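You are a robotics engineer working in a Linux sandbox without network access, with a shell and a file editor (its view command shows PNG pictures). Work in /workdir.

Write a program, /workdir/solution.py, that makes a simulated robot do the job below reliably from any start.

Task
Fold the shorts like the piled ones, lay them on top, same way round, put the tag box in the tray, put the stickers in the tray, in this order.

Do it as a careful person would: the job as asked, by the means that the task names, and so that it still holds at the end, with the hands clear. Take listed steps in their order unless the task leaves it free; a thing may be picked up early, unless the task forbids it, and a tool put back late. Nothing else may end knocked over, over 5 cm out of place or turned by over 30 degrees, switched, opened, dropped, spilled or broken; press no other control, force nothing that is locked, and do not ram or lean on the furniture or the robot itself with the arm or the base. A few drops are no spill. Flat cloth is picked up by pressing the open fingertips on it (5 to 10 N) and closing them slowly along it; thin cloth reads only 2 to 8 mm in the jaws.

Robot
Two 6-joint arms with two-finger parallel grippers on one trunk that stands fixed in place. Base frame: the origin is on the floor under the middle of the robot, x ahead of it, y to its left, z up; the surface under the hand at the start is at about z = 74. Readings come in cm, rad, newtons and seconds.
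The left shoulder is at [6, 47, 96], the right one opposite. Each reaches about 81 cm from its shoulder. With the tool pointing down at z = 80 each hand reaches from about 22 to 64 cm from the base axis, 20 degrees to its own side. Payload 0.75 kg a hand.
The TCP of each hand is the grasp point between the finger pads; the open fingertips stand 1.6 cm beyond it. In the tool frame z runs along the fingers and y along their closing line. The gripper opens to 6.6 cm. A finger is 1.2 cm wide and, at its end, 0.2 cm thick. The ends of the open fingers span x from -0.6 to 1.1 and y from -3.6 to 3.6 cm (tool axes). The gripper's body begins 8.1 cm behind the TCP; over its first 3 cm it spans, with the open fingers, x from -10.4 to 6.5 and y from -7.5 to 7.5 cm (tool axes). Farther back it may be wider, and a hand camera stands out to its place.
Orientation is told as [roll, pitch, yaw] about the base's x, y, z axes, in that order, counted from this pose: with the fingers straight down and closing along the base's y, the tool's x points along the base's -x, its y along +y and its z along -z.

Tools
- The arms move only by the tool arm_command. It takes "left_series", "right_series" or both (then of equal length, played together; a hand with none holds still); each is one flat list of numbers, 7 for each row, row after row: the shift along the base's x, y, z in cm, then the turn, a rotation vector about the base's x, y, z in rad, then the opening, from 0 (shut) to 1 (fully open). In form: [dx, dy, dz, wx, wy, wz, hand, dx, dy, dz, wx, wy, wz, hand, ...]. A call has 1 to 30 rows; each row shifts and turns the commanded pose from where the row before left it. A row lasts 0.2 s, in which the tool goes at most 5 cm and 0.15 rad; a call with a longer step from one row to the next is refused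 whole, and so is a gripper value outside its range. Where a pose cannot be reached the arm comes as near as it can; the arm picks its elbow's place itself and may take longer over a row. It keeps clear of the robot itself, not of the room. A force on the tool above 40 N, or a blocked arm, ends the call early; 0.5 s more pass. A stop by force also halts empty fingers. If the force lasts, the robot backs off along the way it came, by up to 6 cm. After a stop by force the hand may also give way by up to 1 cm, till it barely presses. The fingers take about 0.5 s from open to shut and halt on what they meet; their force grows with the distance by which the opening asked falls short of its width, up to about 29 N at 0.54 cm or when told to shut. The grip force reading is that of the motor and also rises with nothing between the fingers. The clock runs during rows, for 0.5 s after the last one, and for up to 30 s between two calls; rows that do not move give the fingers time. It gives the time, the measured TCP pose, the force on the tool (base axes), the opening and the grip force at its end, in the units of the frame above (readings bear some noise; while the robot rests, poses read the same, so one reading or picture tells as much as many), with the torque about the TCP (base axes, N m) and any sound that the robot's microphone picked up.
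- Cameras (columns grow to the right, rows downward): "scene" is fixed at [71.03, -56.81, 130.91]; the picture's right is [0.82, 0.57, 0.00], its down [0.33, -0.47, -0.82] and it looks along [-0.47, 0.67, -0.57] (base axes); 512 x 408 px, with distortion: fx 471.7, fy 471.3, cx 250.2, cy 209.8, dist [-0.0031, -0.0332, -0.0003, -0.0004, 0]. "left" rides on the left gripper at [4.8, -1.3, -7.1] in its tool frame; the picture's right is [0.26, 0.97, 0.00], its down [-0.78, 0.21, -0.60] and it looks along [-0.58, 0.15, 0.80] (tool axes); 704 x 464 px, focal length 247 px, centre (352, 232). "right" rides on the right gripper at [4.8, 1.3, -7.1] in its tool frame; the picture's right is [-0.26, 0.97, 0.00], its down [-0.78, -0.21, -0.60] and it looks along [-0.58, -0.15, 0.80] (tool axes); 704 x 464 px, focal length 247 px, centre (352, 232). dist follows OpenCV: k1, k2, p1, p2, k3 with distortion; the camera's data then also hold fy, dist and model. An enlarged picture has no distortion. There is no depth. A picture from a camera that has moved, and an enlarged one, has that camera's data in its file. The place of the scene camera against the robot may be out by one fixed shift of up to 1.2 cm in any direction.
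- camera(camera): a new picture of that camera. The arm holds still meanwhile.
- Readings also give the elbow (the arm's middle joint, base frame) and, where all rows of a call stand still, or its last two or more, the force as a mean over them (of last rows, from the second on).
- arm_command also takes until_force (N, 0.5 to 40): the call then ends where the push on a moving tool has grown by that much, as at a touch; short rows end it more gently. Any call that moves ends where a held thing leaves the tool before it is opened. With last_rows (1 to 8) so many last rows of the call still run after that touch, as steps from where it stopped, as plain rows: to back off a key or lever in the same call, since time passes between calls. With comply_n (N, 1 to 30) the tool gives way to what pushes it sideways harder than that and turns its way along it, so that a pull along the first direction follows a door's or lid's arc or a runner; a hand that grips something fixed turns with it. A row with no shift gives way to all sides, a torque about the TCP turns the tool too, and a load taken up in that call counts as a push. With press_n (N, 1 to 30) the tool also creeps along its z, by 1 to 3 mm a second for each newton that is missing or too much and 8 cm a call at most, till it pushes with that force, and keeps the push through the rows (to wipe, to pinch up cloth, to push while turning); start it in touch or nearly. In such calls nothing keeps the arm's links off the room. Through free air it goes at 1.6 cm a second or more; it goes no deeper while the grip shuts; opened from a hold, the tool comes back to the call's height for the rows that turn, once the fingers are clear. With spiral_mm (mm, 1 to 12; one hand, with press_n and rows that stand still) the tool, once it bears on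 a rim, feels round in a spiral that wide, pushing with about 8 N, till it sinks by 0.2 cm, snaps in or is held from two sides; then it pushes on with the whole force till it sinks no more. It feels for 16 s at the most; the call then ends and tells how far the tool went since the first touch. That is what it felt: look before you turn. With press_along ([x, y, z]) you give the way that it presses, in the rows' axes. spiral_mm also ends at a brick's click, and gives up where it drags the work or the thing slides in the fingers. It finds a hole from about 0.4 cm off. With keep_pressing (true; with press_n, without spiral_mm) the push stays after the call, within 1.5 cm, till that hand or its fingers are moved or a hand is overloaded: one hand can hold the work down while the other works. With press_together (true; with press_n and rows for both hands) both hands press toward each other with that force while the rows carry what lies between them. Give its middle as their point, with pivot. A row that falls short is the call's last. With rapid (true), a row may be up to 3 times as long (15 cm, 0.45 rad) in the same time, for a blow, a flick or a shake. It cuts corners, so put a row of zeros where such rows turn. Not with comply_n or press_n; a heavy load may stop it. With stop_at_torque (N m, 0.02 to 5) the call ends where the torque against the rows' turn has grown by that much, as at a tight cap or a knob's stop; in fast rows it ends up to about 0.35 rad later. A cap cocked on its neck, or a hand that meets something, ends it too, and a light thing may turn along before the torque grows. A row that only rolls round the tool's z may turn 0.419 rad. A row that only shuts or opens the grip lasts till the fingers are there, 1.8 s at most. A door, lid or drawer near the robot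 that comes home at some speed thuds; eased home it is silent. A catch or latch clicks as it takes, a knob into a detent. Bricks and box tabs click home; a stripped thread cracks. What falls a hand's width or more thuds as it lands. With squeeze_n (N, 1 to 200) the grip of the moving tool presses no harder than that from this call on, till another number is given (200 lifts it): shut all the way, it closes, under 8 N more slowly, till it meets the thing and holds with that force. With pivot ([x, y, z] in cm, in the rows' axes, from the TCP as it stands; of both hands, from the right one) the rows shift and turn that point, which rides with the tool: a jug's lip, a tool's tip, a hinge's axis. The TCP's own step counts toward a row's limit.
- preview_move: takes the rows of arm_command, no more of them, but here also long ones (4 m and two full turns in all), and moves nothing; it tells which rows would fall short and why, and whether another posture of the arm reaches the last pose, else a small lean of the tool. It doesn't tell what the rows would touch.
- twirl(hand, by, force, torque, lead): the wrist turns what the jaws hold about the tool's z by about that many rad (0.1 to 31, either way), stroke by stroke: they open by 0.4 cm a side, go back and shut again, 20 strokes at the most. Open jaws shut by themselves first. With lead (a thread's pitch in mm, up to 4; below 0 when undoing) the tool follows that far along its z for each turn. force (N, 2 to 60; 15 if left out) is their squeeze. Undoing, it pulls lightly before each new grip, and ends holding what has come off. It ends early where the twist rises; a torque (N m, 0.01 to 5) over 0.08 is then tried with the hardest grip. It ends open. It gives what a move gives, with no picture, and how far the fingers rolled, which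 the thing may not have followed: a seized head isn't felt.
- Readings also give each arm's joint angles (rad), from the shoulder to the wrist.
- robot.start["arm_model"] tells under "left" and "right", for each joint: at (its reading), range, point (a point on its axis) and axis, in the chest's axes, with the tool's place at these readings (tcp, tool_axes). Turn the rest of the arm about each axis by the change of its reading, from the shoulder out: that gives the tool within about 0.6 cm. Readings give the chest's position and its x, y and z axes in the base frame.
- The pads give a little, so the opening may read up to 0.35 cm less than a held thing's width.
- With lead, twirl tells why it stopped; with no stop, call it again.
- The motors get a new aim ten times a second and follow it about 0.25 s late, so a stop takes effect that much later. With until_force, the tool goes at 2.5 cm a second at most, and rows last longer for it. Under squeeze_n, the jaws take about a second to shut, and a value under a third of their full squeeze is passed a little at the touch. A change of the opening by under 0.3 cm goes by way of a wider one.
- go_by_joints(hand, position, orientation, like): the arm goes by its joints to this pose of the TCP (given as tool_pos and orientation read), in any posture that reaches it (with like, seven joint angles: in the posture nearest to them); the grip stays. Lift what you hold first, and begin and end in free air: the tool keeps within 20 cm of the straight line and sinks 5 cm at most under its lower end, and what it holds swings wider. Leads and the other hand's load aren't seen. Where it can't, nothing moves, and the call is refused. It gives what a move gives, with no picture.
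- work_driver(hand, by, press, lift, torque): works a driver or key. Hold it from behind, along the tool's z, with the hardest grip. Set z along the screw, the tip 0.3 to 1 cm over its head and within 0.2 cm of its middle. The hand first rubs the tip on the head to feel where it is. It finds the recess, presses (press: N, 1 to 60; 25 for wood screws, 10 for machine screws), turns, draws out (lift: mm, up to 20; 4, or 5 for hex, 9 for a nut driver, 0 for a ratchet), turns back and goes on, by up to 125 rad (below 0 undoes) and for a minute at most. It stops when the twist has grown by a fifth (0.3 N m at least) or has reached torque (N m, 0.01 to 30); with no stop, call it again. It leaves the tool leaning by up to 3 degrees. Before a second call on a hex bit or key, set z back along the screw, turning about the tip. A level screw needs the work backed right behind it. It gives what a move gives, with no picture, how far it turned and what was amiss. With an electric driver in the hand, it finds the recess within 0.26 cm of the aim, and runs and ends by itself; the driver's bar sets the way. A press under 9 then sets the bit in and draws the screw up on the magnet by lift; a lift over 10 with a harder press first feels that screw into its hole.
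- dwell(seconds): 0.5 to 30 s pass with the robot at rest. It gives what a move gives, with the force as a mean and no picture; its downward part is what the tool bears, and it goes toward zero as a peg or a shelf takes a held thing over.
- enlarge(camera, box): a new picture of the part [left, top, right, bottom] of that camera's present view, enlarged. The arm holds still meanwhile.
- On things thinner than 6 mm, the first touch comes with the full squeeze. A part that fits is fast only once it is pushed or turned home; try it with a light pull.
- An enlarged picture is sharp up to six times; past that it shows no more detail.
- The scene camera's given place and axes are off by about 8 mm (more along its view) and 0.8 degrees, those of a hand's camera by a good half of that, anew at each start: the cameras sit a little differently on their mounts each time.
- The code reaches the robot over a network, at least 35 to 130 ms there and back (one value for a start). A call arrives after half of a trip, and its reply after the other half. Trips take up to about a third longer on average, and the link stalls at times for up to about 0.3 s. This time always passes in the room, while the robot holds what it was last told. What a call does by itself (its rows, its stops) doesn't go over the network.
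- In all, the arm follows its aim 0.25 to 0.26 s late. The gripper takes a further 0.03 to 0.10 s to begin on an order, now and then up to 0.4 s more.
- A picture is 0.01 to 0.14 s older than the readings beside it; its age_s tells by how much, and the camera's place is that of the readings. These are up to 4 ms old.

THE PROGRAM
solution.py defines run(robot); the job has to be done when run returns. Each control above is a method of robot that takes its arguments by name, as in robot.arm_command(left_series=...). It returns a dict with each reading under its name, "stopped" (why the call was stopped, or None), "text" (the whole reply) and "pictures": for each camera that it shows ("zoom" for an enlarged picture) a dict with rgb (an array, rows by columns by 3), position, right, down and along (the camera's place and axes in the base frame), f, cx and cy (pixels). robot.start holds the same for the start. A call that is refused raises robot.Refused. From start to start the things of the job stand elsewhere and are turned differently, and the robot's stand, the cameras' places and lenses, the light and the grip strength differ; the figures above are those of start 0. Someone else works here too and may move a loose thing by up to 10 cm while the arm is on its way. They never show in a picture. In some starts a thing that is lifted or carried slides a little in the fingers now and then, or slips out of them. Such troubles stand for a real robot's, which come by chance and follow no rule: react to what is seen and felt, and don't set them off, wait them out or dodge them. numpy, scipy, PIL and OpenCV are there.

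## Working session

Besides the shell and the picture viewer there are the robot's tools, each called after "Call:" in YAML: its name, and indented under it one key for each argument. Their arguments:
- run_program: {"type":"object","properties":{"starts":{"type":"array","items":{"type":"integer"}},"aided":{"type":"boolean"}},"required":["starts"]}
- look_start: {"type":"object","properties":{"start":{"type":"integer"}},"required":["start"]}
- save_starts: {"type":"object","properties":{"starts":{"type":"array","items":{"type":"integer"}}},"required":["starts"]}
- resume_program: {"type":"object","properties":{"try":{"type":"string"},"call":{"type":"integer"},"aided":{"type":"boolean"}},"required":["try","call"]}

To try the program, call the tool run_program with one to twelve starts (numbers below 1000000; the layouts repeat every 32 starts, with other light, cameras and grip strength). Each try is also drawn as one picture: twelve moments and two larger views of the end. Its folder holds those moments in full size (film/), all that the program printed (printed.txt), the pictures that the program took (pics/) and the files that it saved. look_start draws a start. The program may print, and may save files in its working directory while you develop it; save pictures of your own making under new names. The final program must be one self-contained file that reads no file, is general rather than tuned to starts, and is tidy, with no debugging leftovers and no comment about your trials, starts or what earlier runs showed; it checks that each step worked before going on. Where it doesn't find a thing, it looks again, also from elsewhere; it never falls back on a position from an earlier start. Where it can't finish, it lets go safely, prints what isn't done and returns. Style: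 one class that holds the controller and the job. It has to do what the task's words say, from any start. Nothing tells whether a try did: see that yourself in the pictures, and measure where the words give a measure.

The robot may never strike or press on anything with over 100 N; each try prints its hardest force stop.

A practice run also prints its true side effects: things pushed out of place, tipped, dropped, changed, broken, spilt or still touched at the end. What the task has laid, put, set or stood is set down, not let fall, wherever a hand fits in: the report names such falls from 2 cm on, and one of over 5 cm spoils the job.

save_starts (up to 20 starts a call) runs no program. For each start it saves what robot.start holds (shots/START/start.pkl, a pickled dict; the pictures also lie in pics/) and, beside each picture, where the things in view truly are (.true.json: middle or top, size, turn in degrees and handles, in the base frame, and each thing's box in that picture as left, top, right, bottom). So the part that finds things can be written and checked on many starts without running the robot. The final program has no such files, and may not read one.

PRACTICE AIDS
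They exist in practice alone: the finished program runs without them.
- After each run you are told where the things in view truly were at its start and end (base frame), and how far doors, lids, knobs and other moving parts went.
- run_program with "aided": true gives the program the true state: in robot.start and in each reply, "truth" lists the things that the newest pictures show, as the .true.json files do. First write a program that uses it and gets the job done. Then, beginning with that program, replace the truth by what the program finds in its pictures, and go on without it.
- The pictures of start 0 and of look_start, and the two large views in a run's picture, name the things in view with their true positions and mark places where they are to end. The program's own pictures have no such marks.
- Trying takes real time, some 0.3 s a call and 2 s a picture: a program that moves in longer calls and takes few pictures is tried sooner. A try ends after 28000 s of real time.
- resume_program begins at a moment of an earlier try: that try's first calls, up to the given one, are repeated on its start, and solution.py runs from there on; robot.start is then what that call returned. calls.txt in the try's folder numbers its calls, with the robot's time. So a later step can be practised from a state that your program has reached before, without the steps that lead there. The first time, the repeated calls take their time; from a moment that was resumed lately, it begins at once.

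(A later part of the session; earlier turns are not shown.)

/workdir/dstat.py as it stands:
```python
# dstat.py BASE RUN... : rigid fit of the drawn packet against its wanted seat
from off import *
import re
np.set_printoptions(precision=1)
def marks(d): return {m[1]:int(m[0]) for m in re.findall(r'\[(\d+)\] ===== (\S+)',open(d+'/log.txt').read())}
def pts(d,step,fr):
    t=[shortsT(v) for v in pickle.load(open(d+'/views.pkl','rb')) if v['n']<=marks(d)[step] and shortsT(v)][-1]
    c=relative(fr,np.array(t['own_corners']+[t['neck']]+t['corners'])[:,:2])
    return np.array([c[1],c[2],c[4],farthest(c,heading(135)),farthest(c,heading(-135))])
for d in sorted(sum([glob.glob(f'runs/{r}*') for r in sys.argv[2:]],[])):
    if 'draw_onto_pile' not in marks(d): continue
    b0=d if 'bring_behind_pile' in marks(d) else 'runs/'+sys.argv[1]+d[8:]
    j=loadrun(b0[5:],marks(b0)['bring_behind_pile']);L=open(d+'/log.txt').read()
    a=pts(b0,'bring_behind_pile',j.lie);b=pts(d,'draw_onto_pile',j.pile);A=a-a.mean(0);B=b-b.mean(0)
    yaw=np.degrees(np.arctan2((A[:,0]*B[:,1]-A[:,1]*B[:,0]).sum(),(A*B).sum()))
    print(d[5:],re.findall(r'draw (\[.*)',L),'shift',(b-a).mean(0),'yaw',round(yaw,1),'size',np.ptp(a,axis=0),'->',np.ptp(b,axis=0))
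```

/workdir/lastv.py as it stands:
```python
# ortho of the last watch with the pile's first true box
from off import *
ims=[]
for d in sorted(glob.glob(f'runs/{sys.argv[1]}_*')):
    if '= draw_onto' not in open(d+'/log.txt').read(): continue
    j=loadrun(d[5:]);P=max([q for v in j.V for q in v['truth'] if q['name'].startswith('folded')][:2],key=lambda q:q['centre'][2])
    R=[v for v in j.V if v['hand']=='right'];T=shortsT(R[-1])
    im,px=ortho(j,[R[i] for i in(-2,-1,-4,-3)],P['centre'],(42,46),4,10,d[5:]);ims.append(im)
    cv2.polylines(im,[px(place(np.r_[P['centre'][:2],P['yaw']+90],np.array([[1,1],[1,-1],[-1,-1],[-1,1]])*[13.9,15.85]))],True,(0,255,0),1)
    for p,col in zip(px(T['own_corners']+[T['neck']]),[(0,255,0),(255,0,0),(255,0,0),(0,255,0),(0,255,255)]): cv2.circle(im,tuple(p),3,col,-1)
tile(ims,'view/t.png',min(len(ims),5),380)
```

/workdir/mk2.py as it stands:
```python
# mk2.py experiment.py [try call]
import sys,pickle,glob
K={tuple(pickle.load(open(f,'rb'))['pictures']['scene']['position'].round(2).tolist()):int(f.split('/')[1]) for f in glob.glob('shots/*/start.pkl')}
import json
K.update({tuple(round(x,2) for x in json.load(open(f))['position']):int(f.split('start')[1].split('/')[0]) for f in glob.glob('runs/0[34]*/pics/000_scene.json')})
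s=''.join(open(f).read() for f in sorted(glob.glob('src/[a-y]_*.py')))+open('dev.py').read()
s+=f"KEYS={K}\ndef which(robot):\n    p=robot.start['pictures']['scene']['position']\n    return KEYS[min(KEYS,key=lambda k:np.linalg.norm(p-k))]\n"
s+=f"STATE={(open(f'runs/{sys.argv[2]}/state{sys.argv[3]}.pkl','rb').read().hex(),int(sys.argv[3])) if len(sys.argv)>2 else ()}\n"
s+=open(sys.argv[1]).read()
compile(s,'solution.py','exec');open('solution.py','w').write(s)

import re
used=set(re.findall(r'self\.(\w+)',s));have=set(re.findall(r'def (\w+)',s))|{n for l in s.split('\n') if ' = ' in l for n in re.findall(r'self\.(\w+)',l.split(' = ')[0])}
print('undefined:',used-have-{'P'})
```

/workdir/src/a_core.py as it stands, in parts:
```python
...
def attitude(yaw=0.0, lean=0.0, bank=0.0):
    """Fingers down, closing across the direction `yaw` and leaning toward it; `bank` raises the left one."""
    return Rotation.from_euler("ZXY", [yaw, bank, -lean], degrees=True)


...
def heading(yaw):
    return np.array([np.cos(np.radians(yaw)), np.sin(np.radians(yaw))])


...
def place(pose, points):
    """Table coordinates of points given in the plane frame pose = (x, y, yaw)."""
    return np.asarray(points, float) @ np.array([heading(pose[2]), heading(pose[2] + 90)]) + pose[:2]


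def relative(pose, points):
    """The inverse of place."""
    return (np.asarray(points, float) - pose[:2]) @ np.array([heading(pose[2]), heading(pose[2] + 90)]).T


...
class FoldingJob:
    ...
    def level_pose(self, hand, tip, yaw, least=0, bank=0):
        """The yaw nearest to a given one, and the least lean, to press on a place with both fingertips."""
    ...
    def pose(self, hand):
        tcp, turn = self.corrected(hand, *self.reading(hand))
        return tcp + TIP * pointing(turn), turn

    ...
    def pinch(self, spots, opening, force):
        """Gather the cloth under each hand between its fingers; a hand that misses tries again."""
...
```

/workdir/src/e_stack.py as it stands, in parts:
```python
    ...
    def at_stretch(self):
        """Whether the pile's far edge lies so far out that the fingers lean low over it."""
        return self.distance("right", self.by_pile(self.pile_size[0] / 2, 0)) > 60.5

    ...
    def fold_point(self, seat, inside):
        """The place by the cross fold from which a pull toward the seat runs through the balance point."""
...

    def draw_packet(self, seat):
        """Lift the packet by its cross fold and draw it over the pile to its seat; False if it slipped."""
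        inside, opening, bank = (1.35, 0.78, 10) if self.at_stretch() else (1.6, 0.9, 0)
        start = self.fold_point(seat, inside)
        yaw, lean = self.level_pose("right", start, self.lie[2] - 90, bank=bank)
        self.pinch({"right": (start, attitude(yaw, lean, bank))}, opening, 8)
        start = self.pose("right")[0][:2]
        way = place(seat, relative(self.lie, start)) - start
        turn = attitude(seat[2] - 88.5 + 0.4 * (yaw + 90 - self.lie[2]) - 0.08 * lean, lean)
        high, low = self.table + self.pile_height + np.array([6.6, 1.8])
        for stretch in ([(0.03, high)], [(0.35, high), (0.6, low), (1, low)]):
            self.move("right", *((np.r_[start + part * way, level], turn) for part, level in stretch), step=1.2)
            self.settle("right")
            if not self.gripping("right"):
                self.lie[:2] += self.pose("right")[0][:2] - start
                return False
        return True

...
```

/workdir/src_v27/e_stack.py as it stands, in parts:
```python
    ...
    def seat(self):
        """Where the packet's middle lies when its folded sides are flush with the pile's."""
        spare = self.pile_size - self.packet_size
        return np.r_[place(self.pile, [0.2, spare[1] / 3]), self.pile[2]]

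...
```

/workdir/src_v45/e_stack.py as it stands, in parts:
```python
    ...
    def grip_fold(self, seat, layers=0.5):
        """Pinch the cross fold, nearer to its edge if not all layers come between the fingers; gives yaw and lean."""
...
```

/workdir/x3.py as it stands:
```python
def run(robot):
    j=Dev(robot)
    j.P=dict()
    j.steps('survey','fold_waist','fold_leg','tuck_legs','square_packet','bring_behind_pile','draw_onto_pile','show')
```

```bash
cd /workdir && python3 - <<'E'
s=open('src/e_stack.py').read()
old=s[s.index("    def draw_packet(self"):s.index("        high, low =")]
new='''    def grip_fold(self, seat):
        """Pinch the cross fold; gives the attitude to draw with. Slanting fingers take it nearer its limp end."""
        inside, opening, bank = (1.45, 0.8, 10) if self.at_stretch() else (1.6, 0.9, 0)
        point, along = self.fold_point(seat, inside), self.lie[2] - 90
        point[:2] += 0.06 * (self.level_pose("right", point, along, bank=bank)[0] - along) * heading(along)
        yaw, lean = self.level_pose("right", point, along, bank=bank)
        self.pinch({"right": (point, attitude(yaw, lean, bank))}, opening, 8)
        return attitude(yaw + seat[2] - self.lie[2] + 1.5 - 0.08 * lean, lean)

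    def draw_packet(self, seat):
        """Lift the packet by its cross fold and draw it over the pile to its seat; False if it slipped."""
        turn = self.grip_fold(seat)
        start = self.pose("right")[0][:2]
        way = place(seat, relative(self.lie, start)) - start
'''
s=s.replace(old,new);open('src/e_stack.py','w').write(s)
E
cat src/*.py | awk 'length>120'; python3 mk2.py x3.py
```

```text
undefined: set()
```

Call:
run_program:
  starts: [1,33,65,97,25,57,89,121,49,58,79,93]
  aided: true

```text
start 1: the program ran to its end; ended at 457 s after 282 calls; force stops 0; side effects: none; picture: runs/064_start1/film.png
truly, at the start (base frame, cm): red shorts middle [53.8, -28.0, 74.3], its own corners (two of the hem, then the upper outer ends) [[30.0, 3.7, 74.6], [30.0, -59.7, 74.6], [78.0, -47.8, 74.7], [77.9, -8.5, 75.1]], the middle of its top edge [78.0, -28.0, 74.2], 100% lying open; tag box middle [31.6, 14.6, 75.4], turned 27.0 degrees; order tray top [53.0, 16.0, 74.4], turned -90.0 degrees; stickers middle [40.9, 11.5, 75.3], turned 91.0 degrees; tray middle [53.0, 16.0, 76.0], turned -90.0 degrees
truly, at the end (base frame, cm): red shorts middle [51.0, -76.9, 78.1], its own corners (two of the hem, then the upper outer ends) [[57.1, -91.0, 77.8], [59.4, -93.9, 77.8], [66.8, -82.9, 77.3], [64.4, -82.7, 79.5]], the middle of its top edge [66.0, -64.0, 79.0], 30% lying open; tag box middle [31.6, 14.6, 75.4], turned 27.0 degrees; order tray top [53.0, 16.0, 74.4], turned -90.0 degrees; stickers middle [40.9, 11.5, 75.3], turned 91.0 degrees

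start 33: the program ran to its end; ended at 419 s after 279 calls; force stops 0; side effects: none; picture: runs/064_start33/film.png
truly, at the start (base frame, cm): red shorts middle [53.8, -28.0, 74.3], its own corners (two of the hem, then the upper outer ends) [[30.0, 3.7, 74.6], [30.0, -59.7, 74.6], [78.0, -47.8, 74.7], [77.9, -8.5, 75.1]], the middle of its top edge [78.0, -28.0, 74.2], 100% lying open; tag box middle [31.6, 14.6, 75.4], turned 27.0 degrees; order tray top [53.0, 16.0, 74.4], turned -90.0 degrees; stickers middle [40.9, 11.5, 75.3], turned 91.0 degrees; tray middle [53.0, 16.0, 76.0], turned -90.0 degrees
truly, at the end (base frame, cm): red shorts middle [51.8, -77.5, 78.1], its own corners (two of the hem, then the upper outer ends) [[57.3, -93.5, 76.4], [60.3, -94.7, 75.5], [66.5, -84.2, 76.5], [64.3, -84.2, 79.1]], the middle of its top edge [67.0, -65.5, 78.6], 31% lying open; tag box middle [31.6, 14.6, 75.4], turned 27.0 degrees; order tray top [53.0, 16.0, 74.4], turned -90.0 degrees; stickers middle [40.9, 11.5, 75.3], turned 91.0 degrees

start 65: the program ran to its end; ended at 476 s after 311 calls; force stops 0; side effects: none; picture: runs/064_start65/film.png
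truly, at the start (base frame, cm): red shorts middle [53.8, -28.0, 74.3], its own corners (two of the hem, then the upper outer ends) [[30.0, 3.7, 74.6], [30.0, -59.7, 74.6], [78.0, -47.8, 74.7], [77.9, -8.5, 75.1]], the middle of its top edge [78.0, -28.0, 74.2], 100% lying open; tag box middle [31.6, 14.6, 75.4], turned 27.0 degrees; order tray top [53.0, 16.0, 74.4], turned -90.0 degrees; stickers middle [40.9, 11.5, 75.3], turned 91.0 degrees; tray middle [53.0, 16.0, 76.0], turned -90.0 degrees
truly, at the end (base frame, cm): red shorts middle [52.6, -77.7, 78.0], its own corners (two of the hem, then the upper outer ends) [[55.9, -93.9, 77.3], [59.1, -95.1, 74.8], [67.6, -85.3, 74.8], [65.7, -84.5, 78.0]], the middle of its top edge [68.6, -66.4, 76.1], 32% lying open; tag box middle [31.6, 14.6, 75.4], turned 27.0 degrees

start 97: the program ran to its end; ended at 434 s after 290 calls; force stops 0; side effects: none; picture: runs/064_start97/film.png
truly, at the start (base frame, cm): red shorts middle [53.8, -28.0, 74.3], its own corners (two of the hem, then the upper outer ends) [[30.0, 3.7, 74.6], [30.0, -59.7, 74.6], [78.0, -47.8, 74.7], [77.9, -8.5, 75.1]], the middle of its top edge [78.0, -28.0, 74.2], 100% lying open; tag box middle [31.6, 14.6, 75.4], turned 27.0 degrees; order tray top [53.0, 16.0, 74.4], turned -90.0 degrees; stickers middle [40.9, 11.5, 75.3], turned 91.0 degrees; tray middle [53.0, 16.0, 76.0], turned -90.0 degrees
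truly, at the end (base frame, cm): red shorts middle [83.3, -74.1, 74.9], its own corners (two of the hem, then the upper outer ends) [[89.5, -91.0, 74.1], [95.4, -89.8, 74.2], [99.9, -76.0, 74.2], [99.6, -74.3, 76.1]], the middle of its top edge [95.1, -56.9, 74.3], 33% lying open; tag box middle [31.6, 14.6, 75.4], turned 27.0 degrees; order tray top [53.0, 16.0, 74.4], turned -90.0 degrees; stickers middle [40.9, 11.5, 75.3], turned 91.0 degrees; folded red shorts middle [52.0, -78.7, 76.4], turned -90.0 degrees; folded red shorts middle [51.3, -79.9, 74.8], turned -93.0 degrees

start 25: the program ran to its end; ended at 442 s after 282 calls; force stops 0; side effects: none; picture: runs/064_start25/film.png
truly, at the start (base frame, cm): red shorts middle [53.8, -28.0, 74.3], its own corners (two of the hem, then the upper outer ends) [[30.0, 3.7, 74.6], [30.0, -59.7, 74.6], [78.0, -47.8, 74.7], [77.9, -8.5, 75.1]], the middle of its top edge [78.0, -28.0, 74.2], 100% lying open; tag box middle [38.6, 24.1, 75.4], turned 49.0 degrees; order tray top [53.0, 16.0, 74.4], turned -90.0 degrees; stickers middle [38.6, 11.6, 75.3], turned -79.0 degrees; tray middle [53.0, 16.0, 76.0], turned -90.0 degrees
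truly, at the end (base frame, cm): red shorts middle [49.3, -74.5, 78.0], its own corners (two of the hem, then the upper outer ends) [[58.1, -89.4, 77.4], [59.4, -91.3, 77.3], [65.6, -79.6, 77.4], [62.8, -78.3, 79.2]], the middle of its top edge [63.2, -60.2, 77.8], 32% lying open; tag box middle [38.6, 24.1, 75.4], turned 49.0 degrees; order tray top [53.0, 16.0, 74.4], turned -90.0 degrees; stickers middle [38.6, 11.6, 75.3], turned -79.0 degrees

start 57: the program ran to its end; ended at 423 s after 279 calls; force stops 0; side effects: none; picture: runs/064_start57/film.png
truly, at the start (base frame, cm): red shorts middle [53.8, -28.0, 74.3], its own corners (two of the hem, then the upper outer ends) [[30.0, 3.7, 74.6], [30.0, -59.7, 74.6], [78.0, -47.8, 74.7], [77.9, -8.5, 75.1]], the middle of its top edge [78.0, -28.0, 74.2], 100% lying open; tag box middle [38.6, 24.1, 75.4], turned 49.0 degrees; order tray top [53.0, 16.0, 74.4], turned -90.0 degrees; stickers middle [38.6, 11.6, 75.3], turned -79.0 degrees; tray middle [53.0, 16.0, 76.0], turned -90.0 degrees
truly, at the end (base frame, cm): red shorts middle [50.3, -74.7, 78.1], its own corners (two of the hem, then the upper outer ends) [[55.6, -88.7, 77.3], [58.8, -91.6, 75.1], [66.1, -80.8, 76.7], [63.6, -79.6, 79.7]], the middle of its top edge [64.9, -61.4, 78.0], 32% lying open; tag box middle [38.6, 24.1, 75.4], turned 49.0 degrees; order tray top [53.0, 16.0, 74.4], turned -90.0 degrees; stickers middle [38.6, 11.6, 75.3], turned -79.0 degrees

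start 89: the program ran to its end; ended at 415 s after 278 calls; force stops 0; side effects: none; picture: runs/064_start89/film.png
truly, at the start (base frame, cm): red shorts middle [53.8, -28.0, 74.3], its own corners (two of the hem, then the upper outer ends) [[30.0, 3.7, 74.6], [30.0, -59.7, 74.6], [78.0, -47.8, 74.7], [77.9, -8.5, 75.1]], the middle of its top edge [78.0, -28.0, 74.2], 100% lying open; tag box middle [38.6, 24.1, 75.4], turned 49.0 degrees; order tray top [53.0, 16.0, 74.4], turned -90.0 degrees; stickers middle [38.6, 11.6, 75.3], turned -79.0 degrees; tray middle [53.0, 16.0, 76.0], turned -90.0 degrees
truly, at the end (base frame, cm): red shorts middle [49.8, -74.7, 78.1], its own corners (two of the hem, then the upper outer ends) [[56.7, -90.6, 77.3], [59.6, -91.2, 77.4], [66.0, -79.3, 76.9], [63.0, -79.2, 79.4]], the middle of its top edge [63.9, -60.8, 79.1], 31% lying open; tag box middle [38.6, 24.1, 75.4], turned 49.0 degrees; order tray top [53.0, 16.0, 74.4], turned -90.0 degrees; stickers middle [38.6, 11.6, 75.3], turned -79.0 degrees

start 121: the program ran to its end; ended at 423 s after 280 calls; force stops 0; side effects: none; picture: runs/064_start121/film.png
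truly, at the start (base frame, cm): red shorts middle [53.8, -28.0, 74.3], its own corners (two of the hem, then the upper outer ends) [[30.0, 3.7, 74.6], [30.0, -59.7, 74.6], [78.0, -47.8, 74.7], [77.9, -8.5, 75.1]], the middle of its top edge [78.0, -28.0, 74.2], 100% lying open; tag box middle [38.6, 24.1, 75.4], turned 49.0 degrees; order tray top [53.0, 16.0, 74.4], turned -90.0 degrees; stickers middle [38.6, 11.6, 75.3], turned -79.0 degrees; tray middle [53.0, 16.0, 76.0], turned -90.0 degrees
truly, at the end (base frame, cm): red shorts middle [49.2, -75.2, 78.1], its own corners (two of the hem, then the upper outer ends) [[55.1, -91.0, 77.3], [56.2, -92.6, 76.9], [64.2, -82.4, 77.5], [61.9, -81.3, 79.5]], the middle of its top edge [64.8, -63.0, 77.9], 31% lying open; tag box middle [38.6, 24.1, 75.4], turned 49.0 degrees; order tray top [53.0, 16.0, 74.4], turned -90.0 degrees; stickers middle [38.6, 11.6, 75.3], turned -79.0 degrees

start 49: the program ran to its end; ended at 419 s after 274 calls; force stops 0; side effects: none; picture: runs/064_start49/film.png
truly, at the start (base frame, cm): red shorts middle [48.8, -33.0, 74.3], its own corners (two of the hem, then the upper outer ends) [[25.0, -1.3, 74.6], [25.0, -64.7, 74.6], [73.0, -52.8, 74.7], [72.9, -13.5, 75.1]], the middle of its top edge [73.0, -33.0, 74.2], 100% lying open; tag box middle [32.5, 17.0, 75.4], turned -133.0 degrees; order tray top [48.0, 11.0, 74.4], turned -90.0 degrees; stickers middle [35.4, 4.8, 75.3], turned 6.0 degrees; tray middle [48.0, 11.0, 76.0], turned -90.0 degrees
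truly, at the end (base frame, cm): red shorts middle [45.9, -81.0, 78.1], its own corners (two of the hem, then the upper outer ends) [[54.7, -95.8, 77.3], [57.6, -97.2, 75.8], [61.5, -86.1, 77.6], [58.7, -84.7, 79.0]], the middle of its top edge [58.8, -66.7, 78.3], 32% lying open; tag box middle [32.5, 17.0, 75.4], turned -133.0 degrees; order tray top [48.0, 11.0, 74.4], turned -90.0 degrees; stickers middle [35.4, 4.8, 75.3], turned 6.0 degrees

start 58: the program ran to its end; ended at 379 s after 244 calls; force stops 0; side effects: none; picture: runs/064_start58/film.png
truly, at the start (base frame, cm): red shorts middle [48.8, -38.0, 74.3], its own corners (two of the hem, then the upper outer ends) [[25.0, -6.3, 74.6], [25.0, -69.7, 74.6], [73.0, -57.8, 74.7], [72.9, -18.5, 75.1]], the middle of its top edge [73.0, -38.0, 74.2], 100% lying open; tag box middle [34.4, 12.5, 75.4], turned 113.0 degrees; order tray top [48.0, 6.0, 74.4], turned -90.0 degrees; stickers middle [32.5, 2.0, 75.3], turned 33.0 degrees; tray middle [48.0, 6.0, 76.0], turned -90.0 degrees
truly, at the end (base frame, cm): red shorts middle [42.6, -86.5, 78.1], its own corners (two of the hem, then the upper outer ends) [[48.3, -103.6, 76.9], [50.5, -103.2, 77.5], [58.9, -91.2, 77.1], [54.9, -94.0, 79.0]], the middle of its top edge [57.5, -75.9, 80.1], 32% lying open; tag box middle [34.4, 12.5, 75.4], turned 113.0 degrees; order tray top [48.0, 6.0, 74.4], turned -90.0 degrees; stickers middle [32.5, 2.0, 75.3], turned 33.0 degrees

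start 79: the program ran to its end; ended at 464 s after 297 calls; force stops 1, the hardest at 40 N; side effects: none; picture: runs/064_start79/film.png
truly, at the start (base frame, cm): red shorts middle [48.8, -38.0, 74.3], its own corners (two of the hem, then the upper outer ends) [[25.0, -6.3, 74.6], [25.0, -69.7, 74.6], [73.0, -57.8, 74.7], [72.9, -18.5, 75.1]], the middle of its top edge [73.0, -38.0, 74.2], 100% lying open; tag box middle [33.7, 9.7, 75.4], turned 105.0 degrees; order tray top [48.0, 6.0, 74.4], turned -90.0 degrees; stickers middle [32.0, -1.5, 75.3], turned 155.0 degrees; tray middle [48.0, 6.0, 76.0], turned -90.0 degrees
truly, at the end (base frame, cm): red shorts middle [40.4, -85.2, 78.0], its own corners (two of the hem, then the upper outer ends) [[47.0, -102.2, 77.3], [48.5, -102.5, 78.6], [55.4, -90.7, 77.6], [53.5, -91.5, 79.3]], the middle of its top edge [55.3, -72.5, 79.0], 30% lying open; tag box middle [33.7, 9.7, 75.4], turned 105.0 degrees; order tray top [48.0, 6.0, 74.4], turned -90.0 degrees; stickers middle [32.0, -1.5, 75.3], turned 155.0 degrees

start 93: the program ran to its end; ended at 476 s after 300 calls; force stops 0; side effects: none; picture: runs/064_start93/film.png
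truly, at the start (base frame, cm): red shorts middle [53.8, -28.0, 74.3], its own corners (two of the hem, then the upper outer ends) [[30.0, 3.7, 74.6], [30.0, -59.7, 74.6], [78.0, -47.8, 74.7], [77.9, -8.5, 75.1]], the middle of its top edge [78.0, -28.0, 74.2], 100% lying open; tag box middle [41.4, 32.0, 75.4], turned 22.0 degrees; order tray top [53.0, 16.0, 74.4], turned -90.0 degrees; stickers middle [38.7, 13.0, 75.3], turned 10.0 degrees; tray middle [53.0, 16.0, 76.0], turned -90.0 degrees
truly, at the end (base frame, cm): red shorts middle [45.0, -74.3, 78.1], its own corners (two of the hem, then the upper outer ends) [[51.0, -91.8, 77.8], [54.0, -91.5, 77.8], [60.1, -80.1, 77.8], [59.2, -78.9, 79.3]], the middle of its top edge [59.8, -60.5, 78.0], 31% lying open; tag box middle [41.4, 32.0, 75.4], turned 22.0 degrees; order tray top [53.0, 16.0, 74.4], turned -90.0 degrees; stickers middle [38.7, 13.0, 75.3], turned 10.0 degrees
```

```bash
cd /workdir && cat > all.sh <<'E'
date; python3 rep.py $1 | grep -v "held thing" | sed 's/.*OUT/ OUT/;s/{} A.*pk/pk/' | tr '\n' ' ' | sed 's/start/\nstart/g;s/far.left.near.right//g' | cut -c1-170; echo; python3 dstat.py $1 $1; python3 gap.py $1 2>&1 | grep -v "^\[" | head -13; python3 lastv.py $1
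E
sh all.sh 064; grep "got" runs/064*/log.txt | grep -v " -[345][0-9]\..*got" | cut -c6-100
```

```text
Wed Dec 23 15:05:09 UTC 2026

start1 pk [27.5 30. ]   OUT  [0.8 -0.9 -0.5 -0.6] h 3.5 0.3 
start121 pk [26.9 30.7]   OUT  [0.6 0.2 -1.2 -0.2] h 3.3 0.31 
start25 pk [27.6 30.5]   OUT  [1.2 0.7 -0.2 -1.4] h 2.8 0.32 
start33 pk [26.7 31. ]   OUT  [1. -0.6 0.3 0.2] h 2.7 0.31 
start49 pk [27.4 30.4]   OUT  [-0.2 0.4 -0.5 -1.8] h 3.7 0.32 
start57 pk [27.4 30.3]   OUT  [1.6 -0.5 -2.5 -1.1] h 3.8 0.32 
start58 pk [27.8 31.5]   OUT  [1. -0.8 0.7 -0.8] h 3.3 0.32 
start65 pk [27.6 30.1]   OUT  [2.8 -0.9 -1.1 0.5] h 3.6 0.32 
start79 pk [27.7 30.3]   OUT  [-1. -0. 0.5 -1.1] h 2.7 0.3     ! [269] STOP stopped in row 1 (right hand): the force on the tool passed its limit at 40 N (the readings ar
start89 pk [27.4 29.5]   OUT  [1.6 0.1 -1.9 -1.5] h 3.2 0.31 
start93 pk [27.2 30. ]   OUT  [-1.2 0.1 1. -0.5] h 3.1 0.31 
start97 pk [27.9 29.7]     !     raise RuntimeError("the folded shorts could not be lined up with the pile")     ! RuntimeError: the folded shorts could not be lined up w

064_start1 ['[-11.9   1.7] -59.01 39'] shift [0.6 0.5] yaw -1.3 size [28.  31.9] -> [28. 30.]
064_start121 ['[-12.   2.] -71.04 36'] shift [ 0.2 -0.9] yaw -1.6 size [27.6 31.9] -> [26.8 31.5]
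064_start25 ['[-12.2   1.8] -71.8 30'] shift [0.4 0.8] yaw 4.3 size [27.7 31.8] -> [29.1 31.1]
064_start33 ['[-12.1   1.6] -61.53 37'] shift [ 1.2 -0.3] yaw -3.9 size [26.5 31.6] -> [28.7 30.9]
064_start49 ['[-12.3   1.9] -81.91 36'] shift [0.2 0.5] yaw 7.1 size [27. 32.] -> [27.3 30.4]
064_start57 ['[-12.5   1.9] -71.92 33'] shift [ 1.3 -0.1] yaw 2.7 size [26.6 31.6] -> [27.4 30.2]
064_start58 ['[-12.5   2. ] -79.5 35'] shift [ 0.  -0.3] yaw -0.9 size [27.5 30.9] -> [29.2 29. ]
064_start65 ['[-12.1   1.8] -53.31 42'] shift [ 1.6 -1.2] yaw -5.0 size [28.1 31.4] -> [28.8 31. ]
064_start79 ['[-12.4   1.9] -90.72 32'] shift [-0.9  0.5] yaw 0.9 size [28.1 32. ] -> [27.2 30.3]
064_start89 ['[-12.3   2. ] -71.55 33'] shift [1.3 0.2] yaw 3.2 size [27.7 31.9] -> [27.8 30.4]
064_start93 ['[-11.9   1.6] -80.8 25'] shift [-0.9  0.8] yaw 0.7 size [27.6 32.3] -> [27.4 31.1]
run k q lean gap finger-pile fold-finger zopen zshut grip lifted
64 33 32 37 2.6 1.5 1.2 2.4 1.6 3.1 3.1
64 49 4 36 3.0 1.5 1.5 1.8 1.4 9.3 7.1
64 25 17 30 3.2 1.7 1.4 2.0 1.6 9.6 7.3
64 89 17 33 3.3 1.9 1.4 2.1 1.7 8.5 6.6
64 57 17 33 3.2 1.9 1.3 2.3 1.3 4.2 3.6
64 58 11 35 3.3 2.0 1.4 2.0 1.9 8.2 4.9
64 79 -0 32 3.5 2.4 1.1 1.3 1.4 9.4 8.5
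64 1 30 39 3.4 2.4 1.0 2.3 1.6 7.0 6.2
64 121 17 36 3.6 2.6 1.0 1.4 1.5 8.1 6.9
64 65 33 42 4.1 3.4 0.7 1.9 1.2 4.2 3.8
064_start1/log.txt:[250] shift [ 81.5 -78.5  -1.1] got [-0.4  0.4  2.4]
064_start121/log.txt:[245] shift [ 80.4 -76.5  -0.1] got [-0.5 -0.4  2.2]
064_start25/log.txt:[249] shift [ 80.1 -76.5  -0.1] got [-0.4  0.1  1.1]
064_start33/log.txt:[247] shift [ 81.8 -78.6  -1.1] got [-1.2 -0.5 -2. ]
064_start49/log.txt:[241] shift [ 77.4 -82.1   2.2] got [-0.6 -0.1  2.2]
064_start57/log.txt:[249] shift [ 80.4 -76.8  -0.3] got [-0.5 -0.2  1.3]
064_start58/log.txt:[211] shift [ 74.2 -89.8  -3.9] got [-0.3  0.2  3.6]
064_start65/log.txt:[279] shift [ 82.  -78.5  -1.2] got [0.3 1.1 5.1]
064_start79/log.txt:[179] shift [ 37.  -22.1   0. ] got [ 0.1 -0.  -1.3]
064_start79/log.txt:[261] shift [ 72.5 -88.6  -3.1] got [-0.1 -0.2  2.4]
064_start89/log.txt:[248] shift [ 80.2 -76.4   0.1] got [-0.4 -0.5  1.2]
064_start93/log.txt:[266] shift [ 77.7 -76.6  -1.3] got [-0.1  0.1  1.9]
064_start97/log.txt:[252] shift [ 82.3 -78.5  -1. ] got [ 1.6  3.1 18.2]
064_start97/log.txt:[271] shift [ 82.3 -78.5  -1. ] got [ 1.5  3.5 14. ]
064_start97/log.txt:[290] shift [ 82.3 -78.5  -1. ] got [ 1.8  3.3 14.1]
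```

View /workdir/view/t.png

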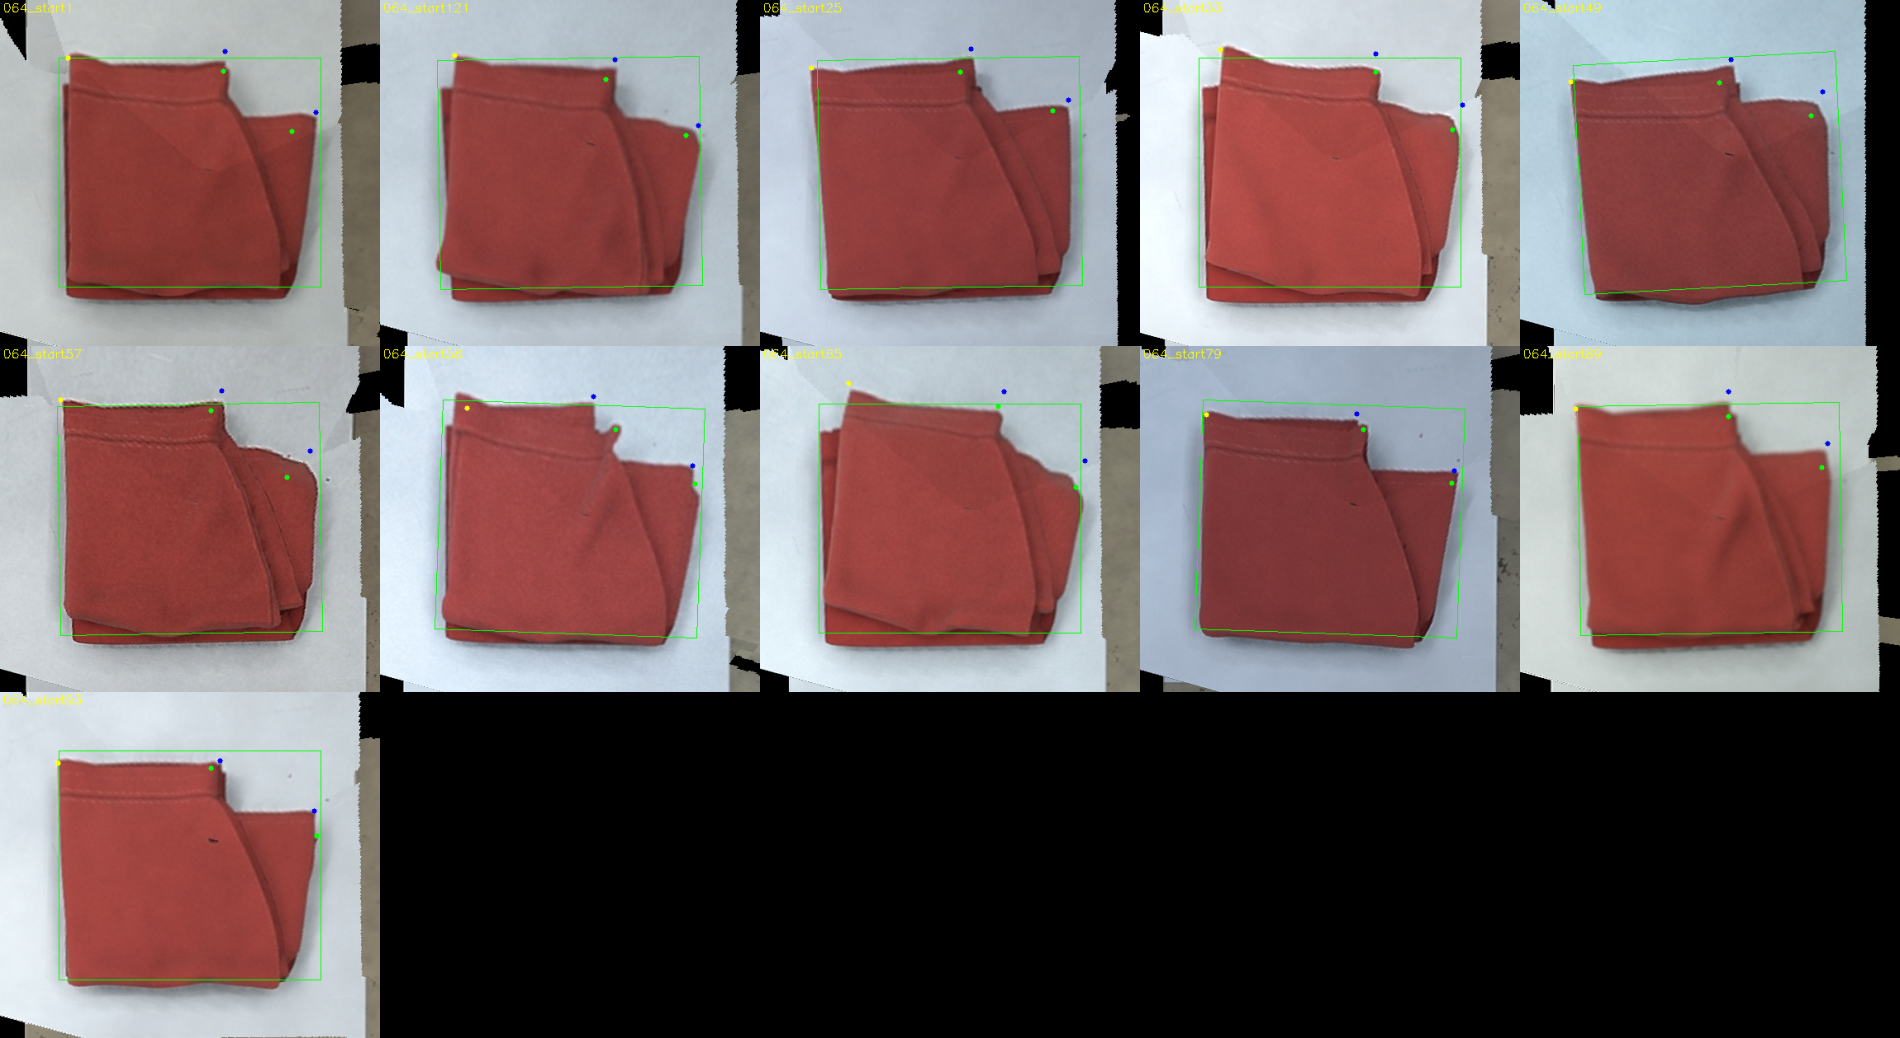

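```bash
cd /workdir && ls && wc -l src/*.py && cat src/e_stack.py
```

```text
all.sh
astat.py
base.py
bstat.py
cal.py
cal2.py
cal3.py
cal4.py
cal5.py
calA.pkl
chk.py
defl.py
det1.py
det2.py
det3.py
dev.py
dstat.py
e1.py
e2.py
e3.py
e4.py
e5.py
e6.py
e7.py
e8.py
e9.py
ends.py
final_040.py
final_candidate.py
gap.py
gfit.py
halves.py
hem.py
hs.py
hz.py
last.py
lastv.py
lib.py
mk.py
mk2.py
mk3.py
mont.py
nfit.pkl
nfit.py
off.py
one.sh
outline.npy
pics
piles.pkl
pre.py
pv.py
pz.py
rep.py
res.py
room.py
runs
shots
sl.py
solution.py
sq.py
src
src_v27
src_v36
src_v38
src_v40
src_v45
src_v47
st2.py
stages.py
start0
sumfold.py
t1.py
t2.py
tile.py
tk.pkl
tk.py
tk2.py
tk3.py
una.py
ust.py
var.sh
view
x1.py
x2.py
x3.py
x4.py
x5.py
x6.py
x7.py
xfit.py
yfit.py
zs.py
  321 src/a_core.py
  163 src/b_vision.py
   73 src/c_survey.py
  225 src/d_fold.py
   85 src/e_stack.py
  187 src/f_tray.py
    4 src/z_end.py
 1058 total
    # ------------------------------------------------------------------ stacking

    def find_pile(self):
        """Look whether the pile still lies where it did."""
        outline = self.cloth_near(self.watch(self.pile[:2]), self.pile_height - 0.5, self.pile[:2])
        apart = (np.abs(relative(self.lie, outline)) > self.pile_size / 2 + 4).any(1)
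        pose, misses = self.register(self.pile_shape, outline[apart], self.pile)
        if np.median(np.abs(misses)) > 1:
            raise RuntimeError("the pile was not found again")
        self.pile = pose

    def by_pile(self, ahead, aside):
        """The pose at a place of the pile's frame, turned like the pile."""
        return np.r_[place(self.pile, [ahead, aside]), self.pile[2]]

    def at_stretch(self):
        """Whether the pile's far edge lies so far out that the fingers lean low over it."""
        return self.distance("right", self.by_pile(self.pile_size[0] / 2, 0)) > 60.5

    def bring_behind_pile(self):
        """Slide the packet round the pile and line it up with the pile's far edge, with room for a finger."""
        ahead = self.pile_size[0] / 2 - self.packet_shape[:, 0].min() + (3.4 if self.at_stretch() else 3)
        self.shift_packet(self.by_pile(ahead - 0.4, self.pile_size[1] + 3))
        self.measure_packet()
        self.find_pile()
        for askew in (7, 9, 12):
            self.shift_packet(self.by_pile(ahead, 0))
            off = relative(self.pile, self.lie[:2]) - [ahead, 0]
            if np.abs(off).max() < 3 and abs(self.lie[2] - self.pile[2]) < askew:
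                return
        raise RuntimeError("the folded shorts could not be lined up with the pile")

    def fold_point(self, seat, inside):
        """The place by the cross fold from which a pull toward the seat runs through the balance point."""
        middle = self.balance_point()
        fold = self.packet_shape[np.abs(self.packet_shape[:, 1] - middle[1]) < 2, 0].min()
        point = np.array([fold + inside, middle[1]])
        for _ in range(3):
            way = point - relative(seat, place(self.lie, point))
            point[1] = middle[1] + (point[0] - middle[0]) * way[1] / way[0]
        on_pile = relative(self.pile, place(self.lie, point))[0] < self.pile_size[0] / 2
        return np.r_[place(self.lie, point), self.table + 1.2 + on_pile * self.pile_height]

    def grip_fold(self, seat):
        """Pinch the cross fold; gives the attitude to draw with. Slanting fingers take it nearer its limp end."""
        inside, opening, bank = (1.45, 0.8, 10) if self.at_stretch() else (1.6, 0.9, 0)
        point, along = self.fold_point(seat, inside), self.lie[2] - 90
        point[:2] += 0.06 * (self.level_pose("right", point, along, bank=bank)[0] - along) * heading(along)
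        yaw, lean = self.level_pose("right", point, along, bank=bank)
        self.pinch({"right": (point, attitude(yaw, lean, bank))}, opening, 8)
        return attitude(yaw + seat[2] - self.lie[2] + 1.5 - 0.08 * lean, lean)

    def draw_packet(self, seat):
        """Lift the packet by its cross fold and draw it over the pile to its seat; False if it slipped."""
        turn = self.grip_fold(seat)
        start = self.pose("right")[0][:2]
        way = place(seat, relative(self.lie, start)) - start
        high, low = self.table + self.pile_height + np.array([6.6, 1.8])
        for stretch in ([(0.03, high)], [(0.35, high), (0.6, low), (1, low)]):
            self.move("right", *((np.r_[start + part * way, level], turn) for part, level in stretch), step=1.2)
            self.settle("right")
            if not self.gripping("right"):
                self.lie[:2] += self.pose("right")[0][:2] - start
                return False
        return True

    def lay_on_pile(self):
        """Draw the packet onto the pile, stroke its raised fold down and look whether it lies flush."""
        seat = self.by_pile(0.9, 0)
        for _ in range(3):
            if self.draw_packet(seat):
                break
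            self.let_go(["right"])
        else:
            raise RuntimeError("the folded shorts slipped from the fingers")
        self.stroke(3.5 * heading(seat[2] + 180), 0.3)
        self.let_go(["right"], 0.8)
        if self.overhang().max() > 4:
            raise RuntimeError("the shorts do not lie flush with the pile")

    def overhang(self):
        """How far cloth stands out beyond each of the pile's four sides."""
        own = relative(self.pile, self.cloth_near(self.watch(self.pile[:2]), self.pile_height + 1, self.pile[:2]))
        return np.array([own.max(0), -own.min(0)]) - self.pile_size / 2
```

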